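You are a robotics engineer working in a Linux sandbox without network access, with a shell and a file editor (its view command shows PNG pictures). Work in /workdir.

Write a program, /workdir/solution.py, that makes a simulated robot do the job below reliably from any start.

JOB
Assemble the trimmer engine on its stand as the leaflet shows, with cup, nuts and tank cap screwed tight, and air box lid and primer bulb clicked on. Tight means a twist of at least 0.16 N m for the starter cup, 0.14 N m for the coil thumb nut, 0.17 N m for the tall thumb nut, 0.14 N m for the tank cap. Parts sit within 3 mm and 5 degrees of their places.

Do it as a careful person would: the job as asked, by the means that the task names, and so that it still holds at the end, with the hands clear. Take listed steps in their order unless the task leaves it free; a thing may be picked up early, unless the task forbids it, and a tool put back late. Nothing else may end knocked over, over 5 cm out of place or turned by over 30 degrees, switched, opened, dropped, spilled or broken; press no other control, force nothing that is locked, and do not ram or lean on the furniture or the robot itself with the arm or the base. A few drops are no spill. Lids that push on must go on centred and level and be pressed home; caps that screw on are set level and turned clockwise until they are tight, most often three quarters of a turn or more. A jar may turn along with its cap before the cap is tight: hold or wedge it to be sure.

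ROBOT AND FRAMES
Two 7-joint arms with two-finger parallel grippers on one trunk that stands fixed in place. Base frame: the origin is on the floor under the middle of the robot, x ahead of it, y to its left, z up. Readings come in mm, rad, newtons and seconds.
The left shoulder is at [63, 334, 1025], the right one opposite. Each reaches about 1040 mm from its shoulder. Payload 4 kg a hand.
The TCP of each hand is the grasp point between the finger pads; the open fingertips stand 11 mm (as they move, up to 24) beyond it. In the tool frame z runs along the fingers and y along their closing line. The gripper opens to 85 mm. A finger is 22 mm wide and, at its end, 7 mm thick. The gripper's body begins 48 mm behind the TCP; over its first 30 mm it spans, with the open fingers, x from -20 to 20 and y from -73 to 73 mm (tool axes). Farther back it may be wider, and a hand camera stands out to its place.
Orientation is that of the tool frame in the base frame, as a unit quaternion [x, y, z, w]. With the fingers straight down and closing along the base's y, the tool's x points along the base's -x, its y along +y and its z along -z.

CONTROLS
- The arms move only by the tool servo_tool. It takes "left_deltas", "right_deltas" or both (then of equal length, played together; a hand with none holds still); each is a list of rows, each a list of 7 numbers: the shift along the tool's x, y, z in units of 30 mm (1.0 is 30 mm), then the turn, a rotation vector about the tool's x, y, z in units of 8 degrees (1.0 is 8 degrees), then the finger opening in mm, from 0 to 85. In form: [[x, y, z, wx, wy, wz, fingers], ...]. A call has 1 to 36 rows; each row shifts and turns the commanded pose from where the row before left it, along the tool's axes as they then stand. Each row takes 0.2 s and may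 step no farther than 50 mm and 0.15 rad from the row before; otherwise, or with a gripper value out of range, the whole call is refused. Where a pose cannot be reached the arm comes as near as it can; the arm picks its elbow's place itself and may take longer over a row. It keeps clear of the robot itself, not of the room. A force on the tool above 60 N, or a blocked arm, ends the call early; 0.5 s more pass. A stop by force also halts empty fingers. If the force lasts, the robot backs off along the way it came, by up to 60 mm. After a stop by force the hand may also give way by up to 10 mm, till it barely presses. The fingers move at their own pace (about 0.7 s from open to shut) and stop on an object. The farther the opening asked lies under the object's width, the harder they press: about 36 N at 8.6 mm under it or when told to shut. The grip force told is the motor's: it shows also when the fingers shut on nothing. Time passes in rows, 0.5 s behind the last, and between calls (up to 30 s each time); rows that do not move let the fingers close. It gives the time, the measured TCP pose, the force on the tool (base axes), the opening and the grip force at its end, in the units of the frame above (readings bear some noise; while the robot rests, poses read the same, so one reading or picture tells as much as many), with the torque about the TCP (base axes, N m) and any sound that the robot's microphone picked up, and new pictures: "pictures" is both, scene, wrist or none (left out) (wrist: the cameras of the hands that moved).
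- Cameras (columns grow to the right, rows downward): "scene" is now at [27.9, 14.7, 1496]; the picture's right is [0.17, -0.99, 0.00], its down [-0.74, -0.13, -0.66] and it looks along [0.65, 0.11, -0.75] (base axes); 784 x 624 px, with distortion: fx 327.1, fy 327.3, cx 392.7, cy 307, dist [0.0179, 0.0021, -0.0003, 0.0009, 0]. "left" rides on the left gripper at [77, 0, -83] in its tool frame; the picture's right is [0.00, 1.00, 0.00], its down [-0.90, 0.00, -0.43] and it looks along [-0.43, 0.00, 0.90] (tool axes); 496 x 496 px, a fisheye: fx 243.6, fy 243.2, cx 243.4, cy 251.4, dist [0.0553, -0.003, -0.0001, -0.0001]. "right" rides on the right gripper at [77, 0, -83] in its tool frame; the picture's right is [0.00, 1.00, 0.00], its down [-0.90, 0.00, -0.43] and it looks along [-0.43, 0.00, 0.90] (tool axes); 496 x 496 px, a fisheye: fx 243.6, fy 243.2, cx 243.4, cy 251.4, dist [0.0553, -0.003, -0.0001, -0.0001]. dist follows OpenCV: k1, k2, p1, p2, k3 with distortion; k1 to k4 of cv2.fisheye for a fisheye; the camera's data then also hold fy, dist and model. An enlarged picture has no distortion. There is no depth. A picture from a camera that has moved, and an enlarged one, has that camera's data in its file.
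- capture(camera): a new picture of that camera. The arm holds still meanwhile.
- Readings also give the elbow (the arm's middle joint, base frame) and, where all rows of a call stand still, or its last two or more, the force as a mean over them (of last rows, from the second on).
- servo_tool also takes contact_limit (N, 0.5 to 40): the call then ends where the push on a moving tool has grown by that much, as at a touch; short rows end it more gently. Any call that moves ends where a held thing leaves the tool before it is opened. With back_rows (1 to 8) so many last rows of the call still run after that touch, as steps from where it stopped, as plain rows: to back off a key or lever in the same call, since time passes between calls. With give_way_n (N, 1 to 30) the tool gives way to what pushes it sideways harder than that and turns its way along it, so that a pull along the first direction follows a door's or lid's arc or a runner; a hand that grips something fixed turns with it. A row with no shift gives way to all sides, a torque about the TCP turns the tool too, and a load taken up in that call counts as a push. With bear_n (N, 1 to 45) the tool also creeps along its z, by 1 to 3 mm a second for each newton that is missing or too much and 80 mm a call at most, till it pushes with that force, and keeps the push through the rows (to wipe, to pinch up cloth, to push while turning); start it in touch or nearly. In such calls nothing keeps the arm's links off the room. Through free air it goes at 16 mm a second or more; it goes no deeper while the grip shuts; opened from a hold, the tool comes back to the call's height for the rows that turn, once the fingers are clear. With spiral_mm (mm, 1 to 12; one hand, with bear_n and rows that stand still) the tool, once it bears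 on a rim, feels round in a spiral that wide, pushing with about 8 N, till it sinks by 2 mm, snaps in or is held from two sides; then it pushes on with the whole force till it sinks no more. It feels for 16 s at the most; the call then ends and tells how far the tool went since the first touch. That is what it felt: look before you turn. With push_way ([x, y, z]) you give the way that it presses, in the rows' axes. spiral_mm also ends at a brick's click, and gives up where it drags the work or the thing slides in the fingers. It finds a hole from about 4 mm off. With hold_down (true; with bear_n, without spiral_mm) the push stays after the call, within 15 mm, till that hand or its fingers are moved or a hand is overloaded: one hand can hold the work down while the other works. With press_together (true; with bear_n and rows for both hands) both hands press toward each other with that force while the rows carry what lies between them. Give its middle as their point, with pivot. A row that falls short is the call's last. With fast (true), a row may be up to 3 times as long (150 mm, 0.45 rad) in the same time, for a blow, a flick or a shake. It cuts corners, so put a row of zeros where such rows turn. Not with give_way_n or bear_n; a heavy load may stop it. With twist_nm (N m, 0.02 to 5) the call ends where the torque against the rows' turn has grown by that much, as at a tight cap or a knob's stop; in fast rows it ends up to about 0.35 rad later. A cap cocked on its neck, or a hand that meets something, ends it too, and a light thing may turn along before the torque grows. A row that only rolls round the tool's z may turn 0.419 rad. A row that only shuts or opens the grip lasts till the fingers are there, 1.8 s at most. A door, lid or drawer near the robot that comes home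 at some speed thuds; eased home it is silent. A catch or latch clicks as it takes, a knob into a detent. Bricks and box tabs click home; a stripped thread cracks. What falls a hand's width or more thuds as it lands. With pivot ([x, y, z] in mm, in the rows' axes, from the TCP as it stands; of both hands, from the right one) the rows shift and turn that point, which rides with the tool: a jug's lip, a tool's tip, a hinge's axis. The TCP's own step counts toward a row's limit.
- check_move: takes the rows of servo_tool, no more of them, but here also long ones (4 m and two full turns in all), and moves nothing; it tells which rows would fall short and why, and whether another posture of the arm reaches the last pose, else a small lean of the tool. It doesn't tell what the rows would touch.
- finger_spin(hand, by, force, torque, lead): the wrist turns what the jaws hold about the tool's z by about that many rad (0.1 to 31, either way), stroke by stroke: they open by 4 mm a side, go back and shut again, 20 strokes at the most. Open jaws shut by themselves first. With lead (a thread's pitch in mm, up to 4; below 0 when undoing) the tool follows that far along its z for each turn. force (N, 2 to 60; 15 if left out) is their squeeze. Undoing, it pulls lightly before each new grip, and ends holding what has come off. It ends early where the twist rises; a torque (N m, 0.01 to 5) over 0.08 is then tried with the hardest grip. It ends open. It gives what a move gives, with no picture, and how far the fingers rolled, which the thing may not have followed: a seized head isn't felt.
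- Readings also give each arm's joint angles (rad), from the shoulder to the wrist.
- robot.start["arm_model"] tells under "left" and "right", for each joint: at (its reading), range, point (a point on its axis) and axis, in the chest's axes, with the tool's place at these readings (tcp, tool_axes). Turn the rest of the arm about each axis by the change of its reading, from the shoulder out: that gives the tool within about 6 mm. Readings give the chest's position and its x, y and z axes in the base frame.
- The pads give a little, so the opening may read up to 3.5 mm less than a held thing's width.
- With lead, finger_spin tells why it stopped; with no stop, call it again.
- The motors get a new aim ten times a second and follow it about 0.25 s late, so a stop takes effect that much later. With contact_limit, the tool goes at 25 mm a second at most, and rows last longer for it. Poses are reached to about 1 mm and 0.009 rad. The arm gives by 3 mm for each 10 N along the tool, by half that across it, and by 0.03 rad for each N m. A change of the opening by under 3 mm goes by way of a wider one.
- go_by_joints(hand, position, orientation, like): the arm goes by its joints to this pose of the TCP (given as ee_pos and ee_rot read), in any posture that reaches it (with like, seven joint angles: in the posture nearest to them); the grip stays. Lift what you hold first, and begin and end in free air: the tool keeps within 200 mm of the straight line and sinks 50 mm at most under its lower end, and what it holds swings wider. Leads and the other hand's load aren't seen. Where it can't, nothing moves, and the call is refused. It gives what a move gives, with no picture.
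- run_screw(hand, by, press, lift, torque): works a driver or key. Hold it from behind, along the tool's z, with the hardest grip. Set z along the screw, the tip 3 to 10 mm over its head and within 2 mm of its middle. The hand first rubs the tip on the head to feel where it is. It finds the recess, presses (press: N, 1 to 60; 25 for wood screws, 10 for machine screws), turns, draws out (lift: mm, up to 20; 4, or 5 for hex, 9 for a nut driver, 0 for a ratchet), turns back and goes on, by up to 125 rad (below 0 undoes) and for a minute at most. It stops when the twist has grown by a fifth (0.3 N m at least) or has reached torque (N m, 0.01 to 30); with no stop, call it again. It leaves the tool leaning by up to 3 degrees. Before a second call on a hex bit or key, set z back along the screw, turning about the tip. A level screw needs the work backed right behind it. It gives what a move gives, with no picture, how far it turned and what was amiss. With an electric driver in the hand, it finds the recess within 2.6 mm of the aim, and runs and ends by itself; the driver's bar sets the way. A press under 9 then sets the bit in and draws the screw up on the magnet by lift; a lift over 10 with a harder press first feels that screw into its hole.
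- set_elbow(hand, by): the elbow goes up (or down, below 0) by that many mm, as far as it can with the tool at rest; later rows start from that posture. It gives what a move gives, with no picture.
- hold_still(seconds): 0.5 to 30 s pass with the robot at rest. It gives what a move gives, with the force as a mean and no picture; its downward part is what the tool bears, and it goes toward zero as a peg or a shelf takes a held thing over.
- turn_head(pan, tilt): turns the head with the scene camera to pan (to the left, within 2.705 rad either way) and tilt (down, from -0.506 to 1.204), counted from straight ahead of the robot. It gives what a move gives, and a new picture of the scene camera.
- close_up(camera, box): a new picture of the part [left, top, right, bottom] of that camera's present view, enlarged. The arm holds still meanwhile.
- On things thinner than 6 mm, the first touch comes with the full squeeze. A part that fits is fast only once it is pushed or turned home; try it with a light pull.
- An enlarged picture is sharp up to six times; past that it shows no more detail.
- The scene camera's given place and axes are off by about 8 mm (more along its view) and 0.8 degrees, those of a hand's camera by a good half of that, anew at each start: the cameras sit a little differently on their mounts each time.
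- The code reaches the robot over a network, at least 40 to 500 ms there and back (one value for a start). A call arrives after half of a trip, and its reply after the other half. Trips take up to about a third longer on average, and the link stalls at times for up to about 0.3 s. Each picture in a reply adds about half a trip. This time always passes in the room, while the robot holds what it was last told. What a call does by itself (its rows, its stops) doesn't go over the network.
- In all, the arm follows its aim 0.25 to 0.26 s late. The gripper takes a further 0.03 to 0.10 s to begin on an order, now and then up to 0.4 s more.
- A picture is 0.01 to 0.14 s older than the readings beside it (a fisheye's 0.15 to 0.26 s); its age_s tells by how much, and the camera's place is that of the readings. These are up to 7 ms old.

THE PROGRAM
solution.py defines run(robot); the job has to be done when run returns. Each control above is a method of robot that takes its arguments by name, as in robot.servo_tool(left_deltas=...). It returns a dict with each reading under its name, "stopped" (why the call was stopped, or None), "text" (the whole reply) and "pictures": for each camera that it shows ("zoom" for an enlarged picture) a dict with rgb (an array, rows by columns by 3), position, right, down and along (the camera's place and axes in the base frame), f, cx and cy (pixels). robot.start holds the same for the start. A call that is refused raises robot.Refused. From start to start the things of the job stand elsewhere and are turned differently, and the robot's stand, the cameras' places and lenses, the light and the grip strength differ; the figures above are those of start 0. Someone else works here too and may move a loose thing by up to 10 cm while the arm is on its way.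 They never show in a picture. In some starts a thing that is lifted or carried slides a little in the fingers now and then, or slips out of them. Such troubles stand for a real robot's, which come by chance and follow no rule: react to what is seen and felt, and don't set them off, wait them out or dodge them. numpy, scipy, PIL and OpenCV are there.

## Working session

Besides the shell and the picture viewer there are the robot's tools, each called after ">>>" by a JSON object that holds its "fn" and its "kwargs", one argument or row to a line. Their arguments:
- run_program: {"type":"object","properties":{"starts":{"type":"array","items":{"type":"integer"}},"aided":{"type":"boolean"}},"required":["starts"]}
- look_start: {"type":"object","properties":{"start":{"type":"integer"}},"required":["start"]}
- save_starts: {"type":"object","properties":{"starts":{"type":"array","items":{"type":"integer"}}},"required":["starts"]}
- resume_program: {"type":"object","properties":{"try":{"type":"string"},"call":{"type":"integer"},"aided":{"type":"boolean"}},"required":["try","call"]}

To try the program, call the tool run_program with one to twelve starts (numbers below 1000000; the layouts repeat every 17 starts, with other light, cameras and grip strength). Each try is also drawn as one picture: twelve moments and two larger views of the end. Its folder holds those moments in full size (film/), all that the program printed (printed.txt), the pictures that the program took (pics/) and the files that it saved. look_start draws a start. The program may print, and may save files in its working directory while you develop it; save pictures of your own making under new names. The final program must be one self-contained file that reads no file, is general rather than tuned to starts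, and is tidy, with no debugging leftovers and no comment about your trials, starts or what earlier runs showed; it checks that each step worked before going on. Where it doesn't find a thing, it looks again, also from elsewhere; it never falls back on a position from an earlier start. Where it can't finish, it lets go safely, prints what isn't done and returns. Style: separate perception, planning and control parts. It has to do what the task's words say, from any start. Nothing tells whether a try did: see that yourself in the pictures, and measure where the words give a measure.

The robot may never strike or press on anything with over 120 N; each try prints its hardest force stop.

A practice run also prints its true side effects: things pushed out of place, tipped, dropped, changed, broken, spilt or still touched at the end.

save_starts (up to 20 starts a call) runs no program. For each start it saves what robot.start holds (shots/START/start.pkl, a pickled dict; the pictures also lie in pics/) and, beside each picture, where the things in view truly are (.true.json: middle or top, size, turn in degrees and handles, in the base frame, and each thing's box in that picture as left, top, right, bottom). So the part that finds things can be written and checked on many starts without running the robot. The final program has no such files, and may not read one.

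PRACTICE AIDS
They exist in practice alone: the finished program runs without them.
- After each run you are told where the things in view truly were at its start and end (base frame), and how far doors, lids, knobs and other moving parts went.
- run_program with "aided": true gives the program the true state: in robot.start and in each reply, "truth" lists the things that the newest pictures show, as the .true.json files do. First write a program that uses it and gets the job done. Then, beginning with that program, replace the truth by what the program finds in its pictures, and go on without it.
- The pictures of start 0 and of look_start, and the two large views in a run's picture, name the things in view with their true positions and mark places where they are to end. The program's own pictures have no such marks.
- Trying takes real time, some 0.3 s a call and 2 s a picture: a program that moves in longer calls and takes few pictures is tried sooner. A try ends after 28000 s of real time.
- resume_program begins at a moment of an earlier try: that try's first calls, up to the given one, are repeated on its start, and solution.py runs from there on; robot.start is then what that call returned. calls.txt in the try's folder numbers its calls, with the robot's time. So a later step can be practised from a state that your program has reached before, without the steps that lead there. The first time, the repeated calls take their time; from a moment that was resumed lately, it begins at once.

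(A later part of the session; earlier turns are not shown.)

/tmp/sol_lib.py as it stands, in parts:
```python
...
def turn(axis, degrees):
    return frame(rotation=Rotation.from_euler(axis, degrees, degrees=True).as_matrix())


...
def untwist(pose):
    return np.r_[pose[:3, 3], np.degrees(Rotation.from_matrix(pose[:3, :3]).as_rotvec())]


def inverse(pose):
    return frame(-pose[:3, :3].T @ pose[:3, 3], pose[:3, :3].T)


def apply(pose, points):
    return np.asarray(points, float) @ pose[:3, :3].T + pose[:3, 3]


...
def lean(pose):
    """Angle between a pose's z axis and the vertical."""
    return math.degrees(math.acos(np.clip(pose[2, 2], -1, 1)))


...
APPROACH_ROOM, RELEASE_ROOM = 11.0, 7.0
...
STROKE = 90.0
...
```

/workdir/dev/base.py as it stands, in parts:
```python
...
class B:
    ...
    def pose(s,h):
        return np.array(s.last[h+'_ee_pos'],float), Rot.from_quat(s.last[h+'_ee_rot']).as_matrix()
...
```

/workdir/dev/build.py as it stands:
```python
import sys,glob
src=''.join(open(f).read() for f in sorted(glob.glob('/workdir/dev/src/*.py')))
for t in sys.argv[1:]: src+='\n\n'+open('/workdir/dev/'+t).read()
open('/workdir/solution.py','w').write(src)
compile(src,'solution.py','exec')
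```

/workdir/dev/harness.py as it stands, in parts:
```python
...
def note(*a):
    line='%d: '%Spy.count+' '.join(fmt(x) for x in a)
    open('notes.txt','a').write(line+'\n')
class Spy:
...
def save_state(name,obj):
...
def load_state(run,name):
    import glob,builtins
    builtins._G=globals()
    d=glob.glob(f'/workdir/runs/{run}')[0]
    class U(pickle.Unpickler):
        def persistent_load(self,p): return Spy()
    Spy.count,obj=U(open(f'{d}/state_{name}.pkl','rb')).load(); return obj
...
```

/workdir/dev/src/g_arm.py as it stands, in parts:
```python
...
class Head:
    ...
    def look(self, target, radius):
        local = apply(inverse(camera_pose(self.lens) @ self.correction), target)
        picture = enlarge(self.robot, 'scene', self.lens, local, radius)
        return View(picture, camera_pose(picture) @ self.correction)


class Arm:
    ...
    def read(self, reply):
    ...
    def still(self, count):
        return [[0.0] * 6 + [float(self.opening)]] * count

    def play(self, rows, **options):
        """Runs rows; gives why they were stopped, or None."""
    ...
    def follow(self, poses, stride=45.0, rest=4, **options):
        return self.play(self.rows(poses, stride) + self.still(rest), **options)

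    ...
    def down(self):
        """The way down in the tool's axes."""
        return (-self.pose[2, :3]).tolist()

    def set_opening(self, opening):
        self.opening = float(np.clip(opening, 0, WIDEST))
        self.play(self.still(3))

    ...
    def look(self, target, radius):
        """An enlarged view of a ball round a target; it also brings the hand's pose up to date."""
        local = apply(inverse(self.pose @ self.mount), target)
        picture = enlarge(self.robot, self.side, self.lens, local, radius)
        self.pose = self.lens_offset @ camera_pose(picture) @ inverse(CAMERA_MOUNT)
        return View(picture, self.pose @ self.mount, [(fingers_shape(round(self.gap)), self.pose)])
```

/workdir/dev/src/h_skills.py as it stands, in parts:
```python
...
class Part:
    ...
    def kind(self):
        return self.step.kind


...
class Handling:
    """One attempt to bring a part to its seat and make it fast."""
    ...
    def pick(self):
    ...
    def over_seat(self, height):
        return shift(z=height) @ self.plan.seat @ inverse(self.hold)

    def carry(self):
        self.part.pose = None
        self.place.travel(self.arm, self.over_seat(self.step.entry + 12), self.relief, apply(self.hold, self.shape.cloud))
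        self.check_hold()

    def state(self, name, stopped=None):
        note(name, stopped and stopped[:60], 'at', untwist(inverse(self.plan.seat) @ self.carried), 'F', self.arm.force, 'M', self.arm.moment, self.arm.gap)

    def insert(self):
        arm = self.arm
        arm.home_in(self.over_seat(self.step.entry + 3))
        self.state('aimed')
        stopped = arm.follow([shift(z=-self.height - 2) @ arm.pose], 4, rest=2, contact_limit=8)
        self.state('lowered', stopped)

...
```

```bash
cd /workdir/dev; cat src/e_reach.py src/f_plan.py src/g_arm.py
```

```text
# ======================================================================
# Planning: what the arms reach, and grips and paths that touch nothing else
# ======================================================================

UPPER_ARM, FOREARM, WRIST_BEHIND_TCP = 420.8, 314.4, 309.5
FARTHEST_WRIST, NEAREST_WRIST = 722.0, 320.0


def hand_pose(position, facing, tilt):
    """Fingers down, the camera's side facing a heading, the fingers leaning that way by `tilt`."""
    return frame(position) @ turn('z', facing) @ turn('x', 180) @ turn('y', tilt)


def viewing_pose(target, facing, tilt, distance, above=6.0):
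    """The hand's pose that shows a target a little above the middle of its camera's picture."""
    camera = hand_pose((0, 0, 0), facing, tilt) @ CAMERA_MOUNT @ turn('x', above)
    return hand_pose(np.asarray(target) - apply(camera, (0, 0, distance)), facing, tilt)


class Reach:
    """The space of one arm, told by the distance of its wrist from its shoulder."""

    def __init__(self, shoulder):
        self.shoulder = np.asarray(shoulder, float)

    def bearing(self, position):
        way = np.asarray(position)[:2] - self.shoulder[:2]
        return math.degrees(math.atan2(way[1], way[0]))

    def to_wrist(self, pose):
        return pose[:3, 3] - WRIST_BEHIND_TCP * pose[:3, 2] - self.shoulder

    def stretch(self, pose):
        return float(np.linalg.norm(self.to_wrist(pose)))

    def bends(self, pose):
        """The angles of shoulder, elbow and wrist in the arm's upright plane, with the elbow up."""
        way = self.to_wrist(pose)
        outward, stretch = math.hypot(*way[:2]), np.clip(self.stretch(pose), 150, UPPER_ARM + FOREARM - 1)
        raised = math.acos((UPPER_ARM ** 2 + stretch ** 2 - FOREARM ** 2) / (2 * UPPER_ARM * stretch))
        shoulder = math.atan2(outward, way[2]) - raised
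        elbow = math.acos((stretch ** 2 - UPPER_ARM ** 2 - FOREARM ** 2) / (2 * UPPER_ARM * FOREARM))
        hand = math.pi - math.atan2(pose[:2, 2] @ way[:2] / outward, -pose[2, 2])
        return np.degrees([shoulder, elbow, hand - shoulder - elbow])

    def swivel(self, pose, elbow):
        """How far an elbow is swung out of the arm's upright plane."""
        way = self.to_wrist(pose)
        aside = unit(np.cross(UP, way))
        return math.degrees(math.atan2(*np.array([aside, np.cross(unit(way), aside)]) @ (elbow - self.shoulder)))

    def roll(self, pose):
        """How far the hand is turned from facing away from the shoulder."""
        return wrap(math.degrees(math.atan2(pose[0, 1], -pose[1, 1])) - self.bearing(pose[:3, 3]))

    def margin(self, pose):
        """Positive where the pose is within comfortable reach."""
        stretch = self.stretch(pose)
        return min(FARTHEST_WRIST - stretch, stretch - NEAREST_WRIST, 140 - abs(self.roll(pose)),
                   2.5 * (self.bends(pose)[2] + 2))

    def eased(self, pose):
        """The pose, leant about its TCP by as little as brings it within reach."""
        axis = np.cross(UP, unit((pose[:3, 3] - self.shoulder) * (1, 1, 0)))
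        for _ in range(60):
            stretch = self.stretch(pose)
            if NEAREST_WRIST - 5 <= stretch <= FARTHEST_WRIST + 3:
                break
            leant = twist(np.r_[0, 0, 0, axis * (-1 if stretch > FARTHEST_WRIST else 1)])
            pose = frame(pose[:3, 3], leant[:3, :3] @ pose[:3, :3])
        return pose

    def between(self, start, end):
        """Poses along a straight line, rolling the way that keeps the wrist off its stop."""
        turned = (self.roll(end) - self.roll(start)
                  + self.bearing(end[:3, 3]) - self.bearing(start[:3, 3]))
        rest = untwist(inverse(turn('z', turned) @ start) @ end)[3:]
        way = end[:3, 3] - start[:3, 3]
        count = math.ceil(max(np.linalg.norm(way) / 40, (abs(turned) + np.linalg.norm(rest)) / 7, 1e-6))
        return [frame(start[:3, 3] + share * way,
                      (turn('z', share * turned) @ start @ twist(np.r_[0, 0, 0, share * rest]))[:3, :3])
                for share in np.arange(1, count + 1) / count]


class Relief:
    """The height of whatever stands on the bench, on a millimetre grid round the stand."""

    HALF = np.array([450, 800])

    def __init__(self, things, stand):
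        self.corner = stand[:2, 3] - self.HALF
        grid = np.full(2 * self.HALF[::-1], stand[2, 3], np.float32)
        layers = []
        for shape, pose in things:
            for hull in shape.hulls:
                points = apply(pose, hull)
                layers += [(z, points[points[:, 2] > z - 12, :2])
                           for z in np.arange(points[:, 2].max(), points[:, 2].min(), -12)]
        for z, points in sorted(layers, key=first):
            cv2.fillConvexPoly(grid, cv2.convexHull((points - self.corner).round().astype(np.int32)), float(z))
        self.grids = {0: grid}

    def rise(self, points, margin):
        """How far points have to go up to be over all that lies within a margin of them."""
        if margin not in self.grids:
            disc = cv2.getStructuringElement(cv2.MORPH_ELLIPSE, (2 * margin + 1,) * 2)
            self.grids[margin] = cv2.dilate(self.grids[0], disc)
        x, y = np.clip((points[:, :2] - self.corner).round().astype(int), 0, 2 * self.HALF - 1).T
        return float((self.grids[margin][y, x] - points[:, 2]).max())

    def room(self, pose, gaps):
        """The free room (up to 6 mm) beside the fingers of a hand at these openings; 0 if it touches."""
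        if self.rise(apply(pose, HAND_BODY.cloud), 6) > -6:
            return 0
        fingers = apply(pose, np.vstack([fingers_shape(round(gap)).cloud for gap in gaps]))
        return next((margin for margin in (6, 4, 2, 1) if self.rise(fingers, margin) < -0.5), 0)


def grasp_pose(grip, facing, tilt):
    """The hand's pose in the frame of a part that it holds."""
    sine, cosine = math.sin(math.radians(tilt)), math.cos(math.radians(tilt))
    tip = grip.low + (PAD_HALF_WIDTH + grip.aside) * sine
    touch = (tip + grip.high) / 2
    return hand_pose((*grip.at, touch), facing, tilt) @ shift(-grip.aside, 0, (touch - tip) / cosine - fingertip(grip.width))


@dataclass
class Plan:
    """How a part gets to its seat: the arm's side, the grip, the hand's pose on the part, the part's last pose."""
    side: str
    grip: Grip
    grasp: np.ndarray
    seat: np.ndarray


APPROACH_ROOM, RELEASE_ROOM = 11.0, 7.0
HOVER = 40.0
STROKE = 90.0


def awkwardness(reach, relief, pose, gaps, rise):
    """The cost of working at a pose and coming to it from above; infinite where that can't be done."""
    margin = min(reach.margin(pose), reach.margin(shift(z=rise) @ pose))
    room = margin >= 0 and relief.room(pose, gaps)
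    if not room:
        return math.inf
    return (reach.roll(pose) / 25) ** 2 + max(0.0, 25 - margin) / 3 + 1.5 * (6 - room) ** 2


def plan_step(step, pose, stand, relief, reaches):
    """The handiest way to take a part from a pose to its seat, or None."""
    kind, seat = step.kind, stand @ shift(*step.seat)
    sweep = (0, STROKE / 3, 2 * STROKE / 3, STROKE) if step.fix == 'screw' else (0,)
    best, lowest = None, math.inf
    for (side, reach), grip, tilt in product(reaches.items(), kind.grips, range(8, 45, 4)):
        base = tilt / 1.5 + 6 * kind.grips.index(grip)
        touching = grip.high - grip.low - (PAD_HALF_WIDTH + grip.aside) * math.sin(math.radians(tilt))
        if base >= lowest or touching < 3 or reach.margin(hand_pose(pose[:3, 3] + HOVER * UP, reach.bearing(pose[:3, 3]), tilt)) < -15:
            continue

        @lru_cache(maxsize=None)
        def placing(facing):
            return np.mean([awkwardness(reach, relief, seat @ grasp_pose(grip, facing - turned, tilt),
                                        (grip.width, grip.width + RELEASE_ROOM), step.entry + 12) for turned in sweep])

        for facing in range(0, 360, 10) if grip.heading is None else (grip.heading, grip.heading + 180):
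            grasp = grasp_pose(grip, facing, tilt)
            cost = base + awkwardness(reach, relief, pose @ grasp, (grip.width, grip.width + APPROACH_ROOM), HOVER)
            for yaw in range(0, 360, kind.period or 10) if cost < lowest else ():
                if cost + placing((facing + yaw) % 360) < lowest:
                    lowest = cost + placing((facing + yaw) % 360)
                    best = Plan(side, grip, grasp, seat @ turn('z', yaw))
    return best


def plan_path(reach, relief, start, end, load):
    """Poses that lead up, across at the least safe height, and down; `load` are points that ride on the hand."""
    across = reach.between(start, end)
    height = max(start[2, 3], end[2, 3])
    for _ in range(3):
        path = [reach.eased(shift(z=height - pose[2, 3]) @ pose) for pose in (start, *across)]
        between = [a @ twist(untwist(inverse(a) @ b) * share) for a, b in zip(path, path[1:]) for share in (0.33, 0.67)]
        rise = max(relief.rise(apply(pose, load), 14) for pose in path + between) + 10
        if rise < 1:
            break
        height += rise
    return [*path, end]


# ======================================================================
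# Control: moving the arms and taking pictures
# ======================================================================

class Trouble(Exception):
    """Something did not work; the step may be tried again."""


def camera_pose(picture):
    axes = np.array([picture['right'], picture['down'], picture['along']], float).T
    return frame(picture['position'], Rotation.from_matrix(axes).as_matrix())


def lens_pixels(lens, points):
    """Pixels of points, given in the camera's frame, in its full picture."""
    radius = np.maximum(np.hypot(points[:, 0], points[:, 1]), 1e-6)
    if lens.get('model') == 'fisheye':
        angle = np.arctan2(radius, points[:, 2])
        bent = angle * (1 + lens['dist'][0] * angle ** 2 + lens['dist'][1] * angle ** 4)
    else:
        slope = radius / np.maximum(points[:, 2], 1e-3)
        bent = slope * (1 + lens['dist'][0] * slope ** 2)
    return (lens['cx'], lens['cy']) + lens['f'] * points[:, :2] * (bent / radius)[:, None]


def enlarge(robot, camera, lens, target, radius):
    """An enlarged picture of a ball round a target that is given in the camera's frame."""
    size = np.array(lens['rgb'].shape[1::-1])
    middle = lens_pixels(lens, target[None])[0]
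    half = max(lens['f'] * math.atan2(radius, np.linalg.norm(target)), size[1] / 12) * size / size[1]
    half = np.minimum(half, size / 2)
    middle = np.clip(middle, half, size - half)
    return robot.close_up(camera=camera, box=[int(v) for v in (*(middle - half), *(middle + half))])['pictures']['zoom']


class Head:
    """The scene camera."""

    def __init__(self, robot):
        self.robot, self.lens = robot, robot.start['pictures']['scene']
        self.correction = np.eye(4)

    def face(self, target):
        way = np.asarray(target) - self.lens['position']
        pan, tilt = math.atan2(way[1], way[0]), math.atan2(-way[2], math.hypot(way[0], way[1]))
        self.lens = self.robot.turn_head(pan=pan, tilt=min(tilt, 1.2))['pictures']['scene']

    def look(self, target, radius):
        local = apply(inverse(camera_pose(self.lens) @ self.correction), target)
        picture = enlarge(self.robot, 'scene', self.lens, local, radius)
        return View(picture, camera_pose(picture) @ self.correction)


class Arm:
    """One arm with its gripper and its camera."""

    def __init__(self, robot, side):
        self.robot, self.side = robot, side
        self.read(robot.start)
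        joints = robot.start['arm_model'][side]['point']
        self.reach = Reach(np.add(robot.start['chest position'], (*joints[0][:2], joints[1][2])))
        self.lens = robot.start['pictures'][side]
        self.lens_offset = frame((self.pose @ CAMERA_MOUNT)[:3, 3] - self.lens['position'])
        self.mount = CAMERA_MOUNT
        self.opening = WIDEST

    def read(self, reply):
        side = self.side
        self.reply = reply
        self.pose = frame(reply[f'{side}_ee_pos'], Rotation.from_quat(reply[f'{side}_ee_rot']).as_matrix())
        self.gap = reply[f'{side}_finger_gap']
        self.joints = np.array(reply[f'{side}_joint angles'], float)
        self.force = np.array(reply.get(f'{side}_mean force', reply[f'{side}_wrist_force']), float)
        self.moment = np.array(reply[f'{side}_moment'], float)
        return reply

    @property
    def position(self):
        return self.pose[:3, 3]

    def rows(self, poses, stride=45.0):
        """Rows of servo_tool that lead through poses from where the hand is."""
        rows, here = [], self.pose
        for pose in poses:
            way = untwist(inverse(here) @ pose)
            count = math.ceil(max(np.linalg.norm(way[:3]) / stride, np.linalg.norm(way[3:]) / 8, 1e-6))
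            for k in range(count):
                back = Rotation.from_rotvec(-np.radians(way[3:]) * k / count)
                rows.append([*(back.apply(way[:3]) / count / 30), *(way[3:] / count / 8), self.opening])
            here = pose
        return [[float(value) for value in row] for row in rows]

    def still(self, count):
        return [[0.0] * 6 + [float(self.opening)]] * count

    def play(self, rows, **options):
        """Runs rows; gives why they were stopped, or None."""
        for begin in range(0, len(rows), 36):
            self.read(self.robot.servo_tool(**{f'{self.side}_deltas': rows[begin:begin + 36]},
                                            pictures='none', **options))
            if self.reply['stopped']:
                break
        return self.reply['stopped']

    def follow(self, poses, stride=45.0, rest=4, **options):
        return self.play(self.rows(poses, stride) + self.still(rest), **options)

    def home_in(self, pose, within=0.6, tries=3):
        """Goes to a nearby pose and corrects the small error with which moves end."""
        for _ in range(tries):
            miss = untwist(inverse(pose) @ self.pose)
            if np.linalg.norm((self.position - pose[:3, 3])[:2]) < within and np.abs(miss).max() < 1.5:
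                break
            self.follow([pose if np.abs(miss[3:]).max() > 0.7 else frame(pose[:3, 3], self.pose[:3, :3])], 12, rest=3)

    def down(self):
        """The way down in the tool's axes."""
        return (-self.pose[2, :3]).tolist()

    def set_opening(self, opening):
        self.opening = float(np.clip(opening, 0, WIDEST))
        self.play(self.still(3))

    def swing_to(self, pose):
        """Goes to a pose by the joints, into the plain posture with the elbow up."""
        sign = -1 if self.side == 'left' else 1
        shoulder, elbow, wrist = self.reach.bends(pose)
        like = (sign * self.reach.bearing(pose[:3, 3]), shoulder, 0, elbow, 0, wrist, sign * self.reach.roll(pose))
        self.read(self.robot.go_by_joints(
            hand=self.side, position=pose[:3, 3].tolist(),
            orientation=Rotation.from_matrix(pose[:3, :3]).as_quat().tolist(), like=np.radians(like).tolist()))

    @property
    def contorted(self):
        """Whether the shoulder or the wrist has flipped toward its stops."""
        return self.joints[1] < 0 or np.abs(self.joints[[0, 2, 4]]).max() > 2.0

    def raise_elbow(self):
        if abs(self.reach.swivel(self.pose, np.array(self.reply[f'{self.side}_elbow']))) > 20:
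            self.read(self.robot.set_elbow(hand=self.side, by=300))

    def look(self, target, radius):
        """An enlarged view of a ball round a target; it also brings the hand's pose up to date."""
        local = apply(inverse(self.pose @ self.mount), target)
        picture = enlarge(self.robot, self.side, self.lens, local, radius)
        self.pose = self.lens_offset @ camera_pose(picture) @ inverse(CAMERA_MOUNT)
        return View(picture, self.pose @ self.mount, [(fingers_shape(round(self.gap)), self.pose)])
```

```bash
cd /workdir/dev; cat src/h_skills.py; cat ../runs/015_start0/notes.txt; ls ../runs/015_start0; tail -40 ../runs/015_start0/calls.log
```

```text
@dataclass(eq=False)
class Part:
    """A part of the kit, its step, and its pose as last seen (None: not known)."""
    step: Step
    pose: np.ndarray = None
    done: bool = False

    @property
    def kind(self):
        return self.step.kind


class Workplace:
    """The robot at its bench: what it knows of the things there, and how it gets about."""

    def __init__(self, robot):
        self.head = Head(robot)
        self.arms = {side: Arm(robot, side) for side in ('left', 'right')}
        self.parts = [Part(step) for step in STEPS]
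        self.stand = self.leaflet = None

    @property
    def level(self):
        return self.stand[2, 3]

    def things(self, without=()):
        """Shapes and poses of all that is known to stand on the bench."""
        things = [(STAND, self.stand), (LEAFLET, self.leaflet)]
        things += [(part.kind.shape, part.pose) for part in self.parts if part not in without]
        return [thing for thing in things if thing[1] is not None]

    def relief(self, without=()):
        return Relief(self.things(without), self.stand)

    @staticmethod
    def rest_pose(arm):
        outward = np.sign(arm.reach.shoulder[1])
        return hand_pose(arm.reach.shoulder + (370, outward * 290, -65), outward * 40, 10)

    def travel(self, arm, pose, relief, load=None):
        """Takes a hand to a pose over whatever is in the way."""
        points = [HAND_BODY.cloud, fingers_shape(round(arm.gap)).cloud, fingers_shape(round(arm.opening)).cloud]
        path = plan_path(arm.reach, relief, arm.pose, pose, np.vstack(points + ([] if load is None else [load])))
        stopped = arm.follow(path, 40)
        if stopped:
            raise Trouble(f'the {arm.side} arm was stopped on its way: {stopped}')
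        note('travelled', arm.position - pose[:3, 3], arm.joints, arm.reach.swivel(arm.pose, np.array(arm.reply[f'{arm.side}_elbow'])))
        arm.raise_elbow()

    def park(self, arm):
        if np.linalg.norm(arm.position - self.rest_pose(arm)[:3, 3]) > 30:
            self.travel(arm, self.rest_pose(arm), self.relief())

    def get_ready(self):
        """Clears the view, finds the stand and the leaflet, and calibrates the cameras on the stand."""
        for arm in self.arms.values():
            arm.swing_to(self.rest_pose(arm))
        ahead = np.array([700.0, 50.0, 780.0])
        self.head.face(ahead)
        wide = self.head.look(ahead, 520)
        seen = find_stand(wide)
        self.stand, self.leaflet = seen, find_leaflet(wide, seen)
        close = self.head.look(apply(seen, STAND.middle), 240)
        stands = [self.calibrate(arm) for arm in self.arms.values()]
        self.stand = stands[0] @ twist(untwist(inverse(stands[0]) @ stands[1]) / 2)
        self.head.correction = calibrate_head(close, seen, self.stand)
        wide.pose = wide.pose @ self.head.correction
        self.leaflet = find_leaflet(wide, self.stand)
        self.survey(self.parts)

    def calibrate(self, arm):
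        """Looks at the stand from four sides; corrects the hand's camera and gives the stand's pose."""
        target, views = apply(self.stand, (30, 0, 50)), []
        for aside, tilt, distance in ((0, 24, 270), (-55, 44, 255), (0, 30, 215), (55, 44, 255)):
            pose = viewing_pose(target, arm.reach.bearing(target) + aside, tilt, distance)
            arm.follow([arm.reach.eased(between) for between in arm.reach.between(arm.pose, pose)], rest=4)
            arm.raise_elbow()
            arm.play(arm.still(2))
            note('view', arm.position - pose[:3, 3], arm.joints, np.radians(arm.reach.bends(arm.pose)))
            views.append(arm.look(target, 175))
        error, stand, support = calibrate_hand(views, self.stand)
        arm.mount = arm.mount @ error
        note('calibrated', arm.side, untwist(error), stand[:3, 3], heading(stand), support)
        self.park(arm)
        return stand

    def survey(self, parts):
        """Looks for parts on the bench with the scene camera."""
        views = [self.head.look(apply(self.stand, (-10, y, 10)), 235) for y in (-320, 0, 320)]
        poses = find_parts(views, [part.kind for part in parts], self.level, self.things(without=parts))
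        for part, pose in zip(parts, poses):
            part.pose = pose


class Handling:
    """One attempt to bring a part to its seat and make it fast."""

    def __init__(self, place, part):
        self.place, self.part, self.step, self.shape = place, part, part.step, part.kind.shape
        self.relief = place.relief(without=[part])
        self.plan = plan_step(part.step, part.pose, place.stand, self.relief,
                              {side: arm.reach for side, arm in place.arms.items()})
        if self.plan is None:
            raise Trouble('no hand can take it to its seat')
        self.arm, self.width = place.arms[self.plan.side], self.plan.grip.width
        self.hold = inverse(self.plan.grasp)

    @property
    def carried(self):
        return self.arm.pose @ self.hold

    @property
    def height(self):
        """How far the held part is over its seat."""
        return self.carried[2, 3] - self.plan.seat[2, 3]

    def look(self, pose):
        return self.arm.look(apply(pose, self.shape.middle), 1.1 * self.shape.size + 12)

    def fit_on_bench(self, view, guess):
        others = self.place.things(without=[self.part])
        guess = (match_edges(view, self.shape, [guess], 5) or [guess])[0]
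        pose = fit_pose([view], self.shape, guess, (2, 2, 0, 0, 0, 4 * bool(self.part.kind.period)), screens=others)
        return pose, edge_support(view, self.shape, pose, others)

    def pick(self):
        arm, part = self.arm, self.part
        for other in self.place.arms.values():
            if other is not arm:
                self.place.park(other)
        arm.opening = self.width + APPROACH_ROOM
        over = shift(z=max(HOVER, self.shape.height - self.plan.grip.low + 14))
        self.place.travel(arm, over @ part.pose @ self.plan.grasp, self.place.relief())
        pose, support = self.fit_on_bench(self.look(part.pose), part.pose)
        note('seen', (pose - part.pose)[:2, 3], wrap(heading(pose) - heading(part.pose)), support)
        if support < 0.5:
            raise Trouble('it is not where it was')
        part.pose = pose
        grasp = pose @ self.plan.grasp
        arm.follow([shift(z=self.plan.grip.high - self.plan.grip.low + 4) @ grasp], 15, rest=2)
        stopped = arm.follow([grasp], 5, rest=1, contact_limit=8)
        note('down', stopped, arm.position - grasp[:3, 3])
        arm.set_opening(self.width - 9)
        pose, support = self.fit_on_bench(self.look(pose), pose)
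        self.hold = inverse(arm.pose) @ pose
        note('gripped', arm.gap, arm.force, untwist(self.plan.grasp @ self.hold), support)

    def check_hold(self):
        view = self.look(self.carried)
        touch = self.carried @ shift(*self.plan.grip.at, (self.plan.grip.low + self.plan.grip.high) / 2)
        about = frame(touch[:3, 3], self.arm.pose[:3, :3])
        pose = fit_pose([view], self.shape, self.carried, (2, 0.2, 1, 0.3, 3, 0), about=about)
        note('hold', untwist(inverse(about) @ pose @ inverse(self.carried) @ about), edge_support(view, self.shape, pose), self.arm.gap)

    def over_seat(self, height):
        return shift(z=height) @ self.plan.seat @ inverse(self.hold)

    def carry(self):
        self.part.pose = None
        self.place.travel(self.arm, self.over_seat(self.step.entry + 12), self.relief, apply(self.hold, self.shape.cloud))
        self.check_hold()

    def state(self, name, stopped=None):
        note(name, stopped and stopped[:60], 'at', untwist(inverse(self.plan.seat) @ self.carried), 'F', self.arm.force, 'M', self.arm.moment, self.arm.gap)

    def insert(self):
        arm = self.arm
        arm.home_in(self.over_seat(self.step.entry + 3))
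        self.state('aimed')
        stopped = arm.follow([shift(z=-self.height - 2) @ arm.pose], 4, rest=2, contact_limit=8)
        self.state('lowered', stopped)

    def release(self):
        arm = self.arm
        self.part.pose = self.plan.seat
        arm.set_opening(self.width + RELEASE_ROOM)
        arm.follow([shift(z=45) @ arm.pose], 12)
        view = self.look(self.plan.seat)
        pose = fit_pose([view], self.shape, self.plan.seat, (1, 1, 3, 1, 1, 2 * bool(self.part.kind.period)))
        note('released', untwist(inverse(self.plan.seat) @ pose), edge_support(view, self.shape, pose))
        self.part.done = True
7: view [-2.6 -0.80 -1.6] [0.19 0.63 -0.28 1.4 0.28 0.70 -0.21] [0.61 1.4 0.68]
11: view [1.9 -0.26 -1.3] [-0.19 0.89 -0.15 1.3 -0.78 1.0 1.8] [0.88 1.3 0.85]
14: view [0.02 0.44 1.5] [0.64 0.67 0.46 1.7 -0.77 0.41 0.65] [0.64 1.7 0.32]
18: view [0.20 0.48 -1.0] [0.97 0.88 0.32 1.3 0.65 0.95 -1.8] [0.87 1.3 0.84]
19: calibrated left [-3.1 3.7 5.7 -0.15 -0.00 -0.15] [694.5 100.0 739.4] 0.31 0.93
20: travelled [1.8 -2.8 -1.7] [-0.50 0.35 0.21 1.8 -0.09 0.88 0.05] -3.09
22: view [0.84 -1.1 -0.49] [0.40 0.82 -0.35 1.1 0.35 0.88 -0.20] [0.79 1.1 0.85]
25: view [-0.75 1.5 0.69] [1.1 1.0 0.34 0.91 0.52 1.1 -1.6] [1.0 0.90 1.0]
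28: view [0.53 -1.8 0.12] [0.37 0.83 -0.36 1.3 0.53 0.53 -0.39] [0.79 1.4 0.47]
32: view [-0.08 0.78 -2.0] [-0.07 1.1 -0.65 0.88 -0.18 1.0 1.4] [1.0 0.89 1.0]
33: calibrated right [2.0 -1.1 1.3 -0.06 0.01 0.16] [694.4 100.2 739.8] -0.04 0.92
34: travelled [-2.2 0.60 0.00] [-0.48 0.34 0.25 1.8 -0.11 0.87 0.07] 4.52
37: == state 0 call 37
37: flywheel left
38: travelled [-2.0 0.61 -0.06] [-0.04 0.69 -0.02 1.7 0.02 0.66 0.01] 2.09
39: seen [-0.19 0.68] 0.00 0.77
41: down None [-0.44 1.3 0.24]
43: gripped 33.00 [0.14 -0.22 0.07] [1.9 -0.21 -0.64 0.14 -0.05 0.14] 0.85
44: travelled [1.5 -1.9 1.7] [0.34 0.89 -0.04 0.94 0.06 1.2 -0.22] 3.87
45: hold [0.22 0.11 -0.43 0.08 -0.36 0.00] 0.86 33.00
46: aimed None at [-0.24 0.51 43.6 0.12 0.00 0.34] F [-0.14 -0.25 -3.0] M [-0.03 0.03 0.01] 33.00
47: lowered None at [0.39 0.23 0.31 -0.09 -0.13 0.21] F [-0.25 -2.0 3.1] M [-0.08 0.04 -0.01] 33.00
50: released [0.21 0.30 1.1 0.17 0.28 0.00] 0.90
50: == state 1 call 50
50: starter cup left
51: travelled [1.5 0.78 1.3] [0.14 0.64 -0.05 1.8 0.07 0.53 -0.06] 3.49
52: seen [0.77 0.18] 0.00 0.90
54: down None [-0.02 1.1 0.75]
56: gripped 36.10 [0.25 -0.12 0.10] [0.10 -0.40 -0.98 -0.27 -0.23 -0.37] 0.97
57: travelled [-0.88 -0.87 0.45] [0.44 0.93 0.13 0.91 -0.02 1.2 -0.72] -4.68
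58: hold [0.36 0.04 -0.47 -0.02 1.3 -0.00] 0.91 36.10
60: aimed None at [0.01 -0.03 16.6 -0.08 0.03 -0.28] F [-0.10 -0.03 -0.80] M [0.02 -0.01 -0.01] 36.10
61: lowered stopped in row 6 (left hand): the force on the tool changed  at [0.05 -0.58 4.8 -0.19 0.07 -0.29] F [0.20 -0.20 -0.60] M [0.00 -0.03 0.00] 36.10
61: == state cup call 61
calls.log
calls.txt
film
film.png
notes.txt
pics
printed.txt
solution.py
state_0.pkl
state_1.pkl
state_cup.pkl
v008.pkl
v012.pkl
v015.pkl
v019.pkl
v023.pkl
v026.pkl
v029.pkl
v033.pkl
v039.pkl
v043.pkl
v045.pkl
v050.pkl
v052.pkl
v056.pkl
v058.pkl
left_finger_gap: 36.1
left_gripper_force: 33.2
left_joint angles: [0.442, 0.942, 0.133, 0.918, -0.019, 1.185, -0.714]
left_elbow: [370.1, 190.1, 1270.7]
right_ee_pos: [427.8, -619.7, 959.7]
right_ee_rot: [0.935, -0.342, 0.085, 0.03]
right_wrist_force: [0.1, -0.3, 0.8]
right_mean force: [-0.02, -0.15, -0.03]
right_moment: [0.02, -0.01, -0.01]
right_finger_gap: 85.3
right_gripper_force: 0.0
right_joint angles: [-0.48, 0.34, 0.251, 1.763, -0.113, 0.871, 0.073]
right_elbow: [183.0, -399.1, 1419.7]
left joints allow a turn about the tool's z of: [4.189, -2.618]
chest position: [-0.0, -0.2, 1024.7]
chest axes: [[1.0, 0.0, 0.0], [0.0, 1.0, 0.0], [0.0, 0.0, 1.0]]
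head pan, tilt: [0.054, 0.819]
#61 servo_tool {'left_deltas': '7 rows', 'contact_limit': 8}
time_s: 156.9
left_ee_pos: [692.4, 99.1, 864.1]
left_ee_rot: [0.982, 0.175, 0.066, -0.012]
left_wrist_force: [0.2, -0.2, -0.6]
left_moment: [0.0, -0.03, 0.0]
left_finger_gap: 36.1
left_gripper_force: 32.5
left_joint angles: [0.442, 0.955, 0.133, 0.934, -0.021, 1.159, -0.716]
left_elbow: [375.4, 188.3, 1267.3]
right_ee_pos: [427.8, -619.7, 959.7]
right_ee_rot: [0.935, -0.342, 0.085, 0.03]
right_wrist_force: [-0.6, -0.3, -0.2]
right_moment: [-0.01, 0.02, -0.01]
right_finger_gap: 85.3
right_gripper_force: 0.1
right_joint angles: [-0.48, 0.34, 0.251, 1.763, -0.113, 0.871, 0.073]
right_elbow: [183.0, -399.1, 1419.7]
left joints allow a turn about the tool's z of: [4.189, -2.618]
chest position: [-0.0, -0.2, 1024.7]
chest axes: [[1.0, 0.0, 0.0], [0.0, 1.0, 0.0], [0.0, 0.0, 1.0]]
head pan, tilt: [0.054, 0.819]
stopped in row 6 (left hand): the force on the tool changed by as much as was asked; the commanded pose now lies on the row's line, as far along as the tool got
```

```bash
cd /workdir/dev; cat > x2.py <<'EOF'
def spin_rows(arm, degrees, step=8.0):
    count=math.ceil(abs(degrees)/step)
    return [[0.0,0.0,0.0,*(np.array(arm.down())*degrees/count/8).tolist(),float(arm.opening)]]*count
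def tail(arm): 
    t=arm.reply['text'].split('head pan, tilt')[-1].split('\n',1)
    return t[1][:400] if len(t)>1 else ''
def run(robot):
    Spy.robot=robot
    place,hold,plan=load_state('015_start0','cup')
    arm=place.arms['left']; arm.read(robot.start)
    def st(n): note(n,untwist(inverse(plan.seat)@arm.pose@hold),'F',arm.force,'M',arm.moment,arm.gap,tail(arm))
    def pivot(): return apply(inverse(arm.pose), (arm.pose@hold)[:3,3]).tolist()
    st('start')
    arm.play(arm.still(4),bear_n=3,push_way=arm.down()); st('bear')
    for k in range(8):
        stopped=arm.play(spin_rows(arm,90),pivot=pivot(),bear_n=3,push_way=arm.down(),twist_nm=0.2); st('stroke')
        if stopped: break
        arm.set_opening(42); st('open')
        arm.play(spin_rows(arm,-90),pivot=pivot()); st('back')
        arm.set_opening(26); st('shut')
    arm.play(arm.still(4)); st('rest')
    arm.look(plan.seat[:3,3],50)
    save_state('tight',(place,hold,plan))
EOF
python3 build.py harness.py x2.py; head -5 ../runs/015_start0/calls.txt; tail -3 ../runs/015_start0/calls.txt
```

```text
1 8.0 s go_by_joints
2 15.9 s go_by_joints
3 17.4 s turn_head
4 18.1 s close_up
5 19.7 s close_up
59 153.0 s servo_tool
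60 154.7 s servo_tool
61 156.9 s servo_tool
```

>>> {"fn": "resume_program", "kwargs": {
  "try": "015_start0",
  "call": 61
}}

```text
start 0: the program ran to its end; ended at 240 s after 35 calls; force stops 0; side effects: en cup is still touched; picture: runs/016_start0/film.png
truly, at the start (base frame, mm): finned flywheel middle [601.0, 340.0, 754.0], turned -71.0 degrees; coil spacer middle [579.0, 146.0, 745.0], turned -87.0 degrees; coil spacer middle [609.0, -23.0, 745.0], turned -116.0 degrees; ignition coil middle [540.0, -74.0, 749.0], turned -75.0 degrees; fan cover middle [770.0, 343.0, 771.0], turned -95.0 degrees; pull starter middle [782.0, -135.0, 756.0], turned -82.0 degrees; pleated filter middle [660.0, -91.0, 749.0], turned -95.0 degrees; tank mount middle [623.0, 445.0, 749.0], turned -109.0 degrees; tank mount middle [641.0, 565.0, 749.0], turned -112.0 degrees; fuel tank middle [753.0, 500.0, 773.0], turned -98.0 degrees; starter cup middle [540.0, 243.0, 748.0], turned -104.0 degrees; coil thumb nut middle [516.0, 136.0, 751.0], turned -110.0 degrees; coil thumb nut middle [517.0, 67.0, 751.0], turned -129.0 degrees; tall thumb nut middle [706.0, -309.0, 752.0], turned -94.0 degrees; tall thumb nut middle [891.0, -301.0, 752.0], turned -60.0 degrees; air box lid middle [629.0, -199.0, 750.0], turned -75.0 degrees
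truly, at the end (base frame, mm): finned flywheel middle [695.0, 100.0, 817.0], turned -84.0 degrees; coil spacer middle [579.0, 146.0, 745.0], turned -87.0 degrees; coil spacer middle [609.0, -23.0, 745.0], turned -116.0 degrees; ignition coil middle [540.0, -74.0, 749.0], turned -75.0 degrees; fan cover middle [770.0, 343.0, 771.0], turned -95.0 degrees; pull starter middle [782.0, -135.0, 756.0], turned -82.0 degrees; pleated filter middle [660.0, -91.0, 749.0], turned -95.0 degrees; tank mount middle [623.0, 445.0, 749.0], turned -109.0 degrees; tank mount middle [641.0, 565.0, 749.0], turned -112.0 degrees; fuel tank middle [753.0, 500.0, 773.0], turned -98.0 degrees; starter cup middle [695.0, 100.0, 842.0], turned -77.0 degrees; coil thumb nut middle [516.0, 136.0, 751.0], turned -110.0 degrees; coil thumb nut middle [517.0, 67.0, 751.0], turned -129.0 degrees; tall thumb nut middle [706.0, -309.0, 752.0], turned -94.0 degrees; tall thumb nut middle [891.0, -301.0, 752.0], turned -60.0 degrees; air box lid middle [629.0, -199.0, 750.0], turned -75.0 degrees
```

```bash
cd /workdir/runs/016_start0; cat notes.txt; cat printed.txt | tail -5; sed -n 1,60p calls.log | grep -v '^right_\|^chest\|joint\|elbow'
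```

```text
61: start [1.2 -0.78 5.1 -0.20 -0.29 -0.29] F [-0.80 0.50 0.80] M [0.03 -0.03 -0.01] 36.10 stopped in row 6 (left hand): the force on the tool changed by as much as was asked; the commanded pose now lies on the row's line, as far along as the tool got
62: bear [1.2 -0.78 5.1 -0.20 -0.29 -0.29] F [-0.82 0.42 2.1] M [0.01 0.03 0.01] 36.10 
63: stroke [-0.05 -1.1 4.7 -0.43 -0.08 -90.5] F [-2.9 -0.30 2.3] M [0.01 -0.06 0.00] 36.10 
64: open [0.03 -1.1 4.6 -0.35 -0.24 -90.5] F [-0.04 0.35 0.23] M [-0.02 0.00 -0.02] 41.90 
65: back [0.87 -1.0 4.6 0.00 -0.12 -0.50] F [1.1 -1.1 -0.60] M [0.00 0.00 0.03] 41.90 
66: shut [0.92 -0.53 4.6 0.11 -0.15 -0.52] F [-0.45 0.79 0.22] M [0.03 0.03 0.02] 36.00 
67: stroke [0.08 -0.65 4.4 -0.05 -0.22 -90.7] F [-5.1 2.0 3.0] M [-0.02 -0.09 -0.02] 36.00 
68: open [0.90 -1.2 2.9 -0.08 -0.18 -90.2] F [-0.28 0.01 0.41] M [0.00 0.02 -0.06] 42.00 
69: back [0.07 -1.2 2.7 0.09 -0.16 -0.16] F [0.00 0.10 -0.10] M [-0.03 0.05 0.01] 42.00 
70: shut [0.01 -0.70 3.0 0.10 -0.16 -0.27] F [-0.90 1.2 0.42] M [0.03 0.06 0.00] 35.80 
71: stroke [-0.01 -0.08 2.6 0.04 -0.23 -90.1] F [-3.8 2.6 3.8] M [0.09 0.07 0.02] 35.80 
72: open [-0.09 -0.03 2.6 0.04 -0.23 -90.1] F [-0.05 0.03 -0.34] M [0.00 0.00 -0.01] 42.20 
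73: back [0.81 -1.8 0.57 -0.31 -0.25 -0.18] F [0.00 -0.40 0.30] M [-0.05 0.02 -0.02] 42.20 
74: shut [1.5 -0.87 1.1 -0.16 -0.19 -0.29] F [-0.80 1.6 1.7] M [0.08 0.05 0.05] 35.40 
75: stroke [-0.17 -1.3 0.86 -0.13 -0.06 -90.7] F [-3.2 2.1 1.8] M [0.04 -0.03 -0.02] 35.40 
76: open [-0.17 -1.3 0.86 -0.13 -0.07 -90.9] F [0.14 0.29 0.49] M [-0.01 -0.01 0.00] 42.00 
77: back [1.7 -0.98 0.05 -0.16 0.18 -0.18] F [-0.30 0.00 0.70] M [-0.06 0.02 -0.03] 42.00 
78: shut [1.5 -0.69 0.15 -0.04 0.14 -0.28] F [-0.59 0.85 0.12] M [0.06 0.03 0.00] 35.60 
79: stroke [-0.25 -1.7 -0.15 -0.04 0.18 -90.7] F [-3.2 0.90 4.1] M [0.09 0.01 0.04] 35.60 
80: open [-0.19 -1.6 -0.15 0.07 0.15 -90.6] F [-0.25 0.24 0.15] M [0.00 0.00 0.02] 41.70 
81: back [1.4 -1.2 -1.2 -0.30 -0.26 -0.30] F [-0.10 -0.60 0.90] M [0.00 -0.01 0.02] 41.70 
82: shut [1.3 -0.88 -1.2 -0.19 -0.30 -0.40] F [-0.23 0.56 0.53] M [0.03 0.03 -0.01] 35.30 
83: stroke [-0.12 -1.2 -1.5 -0.36 0.44 -90.6] F [-2.8 2.2 2.4] M [-0.02 0.07 0.01] 35.30 
84: open [0.64 -1.8 -2.4 -0.48 0.49 -90.6] F [-0.48 0.22 0.48] M [-0.01 0.02 0.02] 41.90 
85: back [2.6 -1.4 -3.1 -0.73 -0.10 -0.44] F [0.10 0.10 0.30] M [0.02 0.07 -0.02] 41.90 
86: shut [1.5 -0.97 -2.8 -0.67 0.01 -0.68] F [-0.23 0.20 0.02] M [0.04 0.00 -0.02] 35.70 
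87: stroke [-0.13 -1.5 -3.2 -0.65 0.40 -90.7] F [-1.8 -0.80 3.9] M [0.00 0.19 0.03] 35.70 
88: open [-0.13 -1.5 -3.2 -0.65 0.40 -90.7] F [-0.09 -0.02 0.23] M [-0.01 -0.01 0.05] 41.60 
89: back [1.3 -1.5 -4.7 -0.59 -0.40 -0.43] F [0.70 0.50 -0.10] M [0.01 -0.01 -0.02] 41.60 
90: shut [1.3 -0.87 -4.6 -0.44 -0.33 -0.53] F [-0.65 1.0 0.34] M [0.02 0.01 0.03] 35.80 
91: stroke [0.01 -1.2 -5.2 -0.59 -0.14 -90.3] F [-4.7 0.00 4.3] M [0.03 0.03 0.04] 35.80 
92: open [-0.15 -1.2 -5.2 -0.54 -0.03 -90.6] F [-0.07 0.13 0.08] M [0.00 0.04 -0.02] 41.90 
93: back [1.3 -1.8 -7.0 -0.23 -0.04 -0.18] F [0.40 -0.40 -0.10] M [0.02 -0.02 0.01] 41.90 
94: shut [1.6 -0.82 -6.5 -0.12 -0.08 -0.29] F [-1.0 1.2 0.65] M [0.04 0.02 -0.02] 35.30 
95: rest [1.6 -0.82 -6.5 -0.12 -0.08 -0.29] F [-1.4 2.1 0.82] M [0.06 -0.01 0.01] 35.30 
96: == state tight call 96
#62 servo_tool {'left_deltas': '4 rows', 'bear_n': 3, 'push_way': [-0.14008295003695448, 0.001382167242236304, 0.9901388067956223]}
time_s: 153.8
left_ee_pos: [693.3, 99.4, 864.4]
left_ee_rot: [0.982, 0.175, 0.069, -0.013]
left_wrist_force: [-0.7, 0.7, 2.4]
left_mean force: [-0.82, 0.42, 2.13]
left_moment: [0.01, 0.03, 0.01]
left_finger_gap: 36.1
left_gripper_force: 29.7
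head pan, tilt: [0.052, 0.819]
#63 servo_tool {'left_deltas': '12 rows', 'pivot': [-1.4008504890805398, 0.37600296175492076, 28.520483835843265], 'bear_n': 3, 'push_way': [-0.14008295003695448, 0.001382167242236304, 0.9901388067956223], 'twist_nm': 0.2}
time_s: 157.1
left_ee_pos: [694.4, 101.7, 864.0]
left_ee_rot: [0.817, -0.572, 0.058, 0.04]
left_wrist_force: [-2.9, -0.3, 2.3]
left_moment: [0.01, -0.06, 0.0]
left_finger_gap: 36.1
left_gripper_force: 29.9
head pan, tilt: [0.052, 0.819]
#64 servo_tool {'left_deltas': '3 rows'}
time_s: 159.0
left_ee_pos: [694.4, 101.7, 863.9]
left_ee_rot: [0.817, -0.572, 0.059, 0.039]
left_wrist_force: [-0.8, -0.5, 0.0]
left_mean force: [-0.04, 0.35, 0.23]
left_moment: [-0.02, 0.0, -0.02]
left_finger_gap: 41.9
left_gripper_force: 0.0
```

```bash
cd /workdir/dev; python3 - <<'EOF'
import re
p='src/h_skills.py'; s=open(p).read()
s=s.replace('''        note(name, stopped and stopped[:60], 'at', untwist(inverse(self.plan.seat) @ self.carried), 'F', self.arm.force, 'M', self.arm.moment, self.arm.gap)
''','''        note(name, 'at', untwist(inverse(self.plan.seat) @ self.carried), 'F', self.arm.force, 'M', self.arm.moment, self.arm.gap, tail(self.arm))
''')
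s=s.replace('''    def release(self):''','''    def spin(self, degrees, step, **options):
        """Turns the hand clockwise about the upright axis of the part."""
        arm, count = self.arm, math.ceil(degrees / step)
        row = [0.0, 0.0, 0.0, *(np.array(arm.down()) * degrees / count / 8).tolist(), arm.opening]
        return arm.play([row] * count + arm.still(2), pivot=self.hold[:3, 3].tolist(), **options)

    def screw(self):
        arm, start = self.arm, self.height
        for stroke in range(40):
            stopped = self.spin(STROKE, 8, bear_n=3, push_way=arm.down(), twist_nm=0.12)
            self.state('stroke')
            if stopped:
                break
            arm.set_opening(self.width + RELEASE_ROOM)
            back = self.over_seat(start - 0.3 * (stroke + 1))
            arm.follow([self.plan.seat @ turn('z', -angle) @ inverse(self.plan.seat) @ back
                        for angle in np.linspace(STROKE, 0, 13)[1:]], rest=2)
            arm.set_opening(self.width - 9)
        for _ in range(6):
            self.spin(2, 1)
            self.state('tighter')
            if arm.moment[2] > 0.3:
                break

    def click(self):
        arm = self.arm
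        for force in (8, 15, 22, 30):
            arm.play(arm.still(6), bear_n=force, push_way=arm.down())
            self.state('pressed')
            if 'click' in arm.reply['text']:
                break

    def release(self):''')
open(p,'w').write(s)
EOF
cat >> harness.py <<'EOF'
def tail(arm):
    t=arm.reply['text'].split('head pan, tilt')[-1].split('\n',1)
    return t[1][:200].replace('the commanded pose now lies on the row','').replace('\n',' | ') if len(t)>1 else ''
def resume(robot,run,name):
    Spy.robot=robot
    place=load_state(run,name)
    for arm in place.arms.values(): arm.read(robot.start)
    return place
def do_steps(place,which):
    for i in which:
        part=place.parts[i]
        h=Handling(place,part); note('####',i,part.kind.name,h.plan.side,'tilt',180-lean(h.plan.grasp))
        h.pick(); h.carry(); h.insert()
        if part.step.fix=='screw': h.screw()
        if part.step.fix=='click': h.click()
        h.release(); save_state(str(i+1),place)
EOF
cat > x2.py <<'EOF'
def run(robot):
    place=resume(robot,'015_start0','1')
    do_steps(place,range(1,5))
EOF
python3 build.py harness.py x2.py
```

```text
(no output)
```

>>> {"fn": "resume_program", "kwargs": {
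  "try": "015_start0",
  "call": 50
}}

```text
start 0: the program ran to its end; ended at 716 s after 223 calls; force stops 0; side effects: none; picture: runs/017_start0/film.png
truly, at the start (base frame, mm): finned flywheel middle [601.0, 340.0, 754.0], turned -71.0 degrees; coil spacer middle [579.0, 146.0, 745.0], turned -87.0 degrees; coil spacer middle [609.0, -23.0, 745.0], turned -116.0 degrees; ignition coil middle [540.0, -74.0, 749.0], turned -75.0 degrees; fan cover middle [770.0, 343.0, 771.0], turned -95.0 degrees; pull starter middle [782.0, -135.0, 756.0], turned -82.0 degrees; pleated filter middle [660.0, -91.0, 749.0], turned -95.0 degrees; tank mount middle [623.0, 445.0, 749.0], turned -109.0 degrees; tank mount middle [641.0, 565.0, 749.0], turned -112.0 degrees; fuel tank middle [753.0, 500.0, 773.0], turned -98.0 degrees; starter cup middle [540.0, 243.0, 748.0], turned -104.0 degrees; coil thumb nut middle [516.0, 136.0, 751.0], turned -110.0 degrees; coil thumb nut middle [517.0, 67.0, 751.0], turned -129.0 degrees; tall thumb nut middle [706.0, -309.0, 752.0], turned -94.0 degrees; tall thumb nut middle [891.0, -301.0, 752.0], turned -60.0 degrees; air box lid middle [629.0, -199.0, 750.0], turned -75.0 degrees
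truly, at the end (base frame, mm): finned flywheel middle [695.0, 100.0, 817.0], turned 172.0 degrees; coil spacer middle [757.0, 126.0, 805.0], turned -88.0 degrees; coil spacer middle [757.0, 74.0, 805.0], turned -120.0 degrees; ignition coil middle [757.0, 100.0, 819.0], turned -90.0 degrees; fan cover middle [770.0, 343.0, 771.0], turned -95.0 degrees; pull starter middle [782.0, -135.0, 756.0], turned -82.0 degrees; pleated filter middle [660.0, -91.0, 749.0], turned -95.0 degrees; tank mount middle [623.0, 445.0, 749.0], turned -109.0 degrees; tank mount middle [641.0, 565.0, 749.0], turned -112.0 degrees; fuel tank middle [753.0, 500.0, 773.0], turned -98.0 degrees; starter cup middle [695.0, 100.0, 842.0], turned 140.0 degrees; coil thumb nut middle [516.0, 136.0, 751.0], turned -110.0 degrees; coil thumb nut middle [517.0, 67.0, 751.0], turned -129.0 degrees; tall thumb nut middle [706.0, -309.0, 752.0], turned -94.0 degrees; tall thumb nut middle [891.0, -301.0, 752.0], turned -60.0 degrees; air box lid middle [629.0, -199.0, 750.0], turned -75.0 degrees
```

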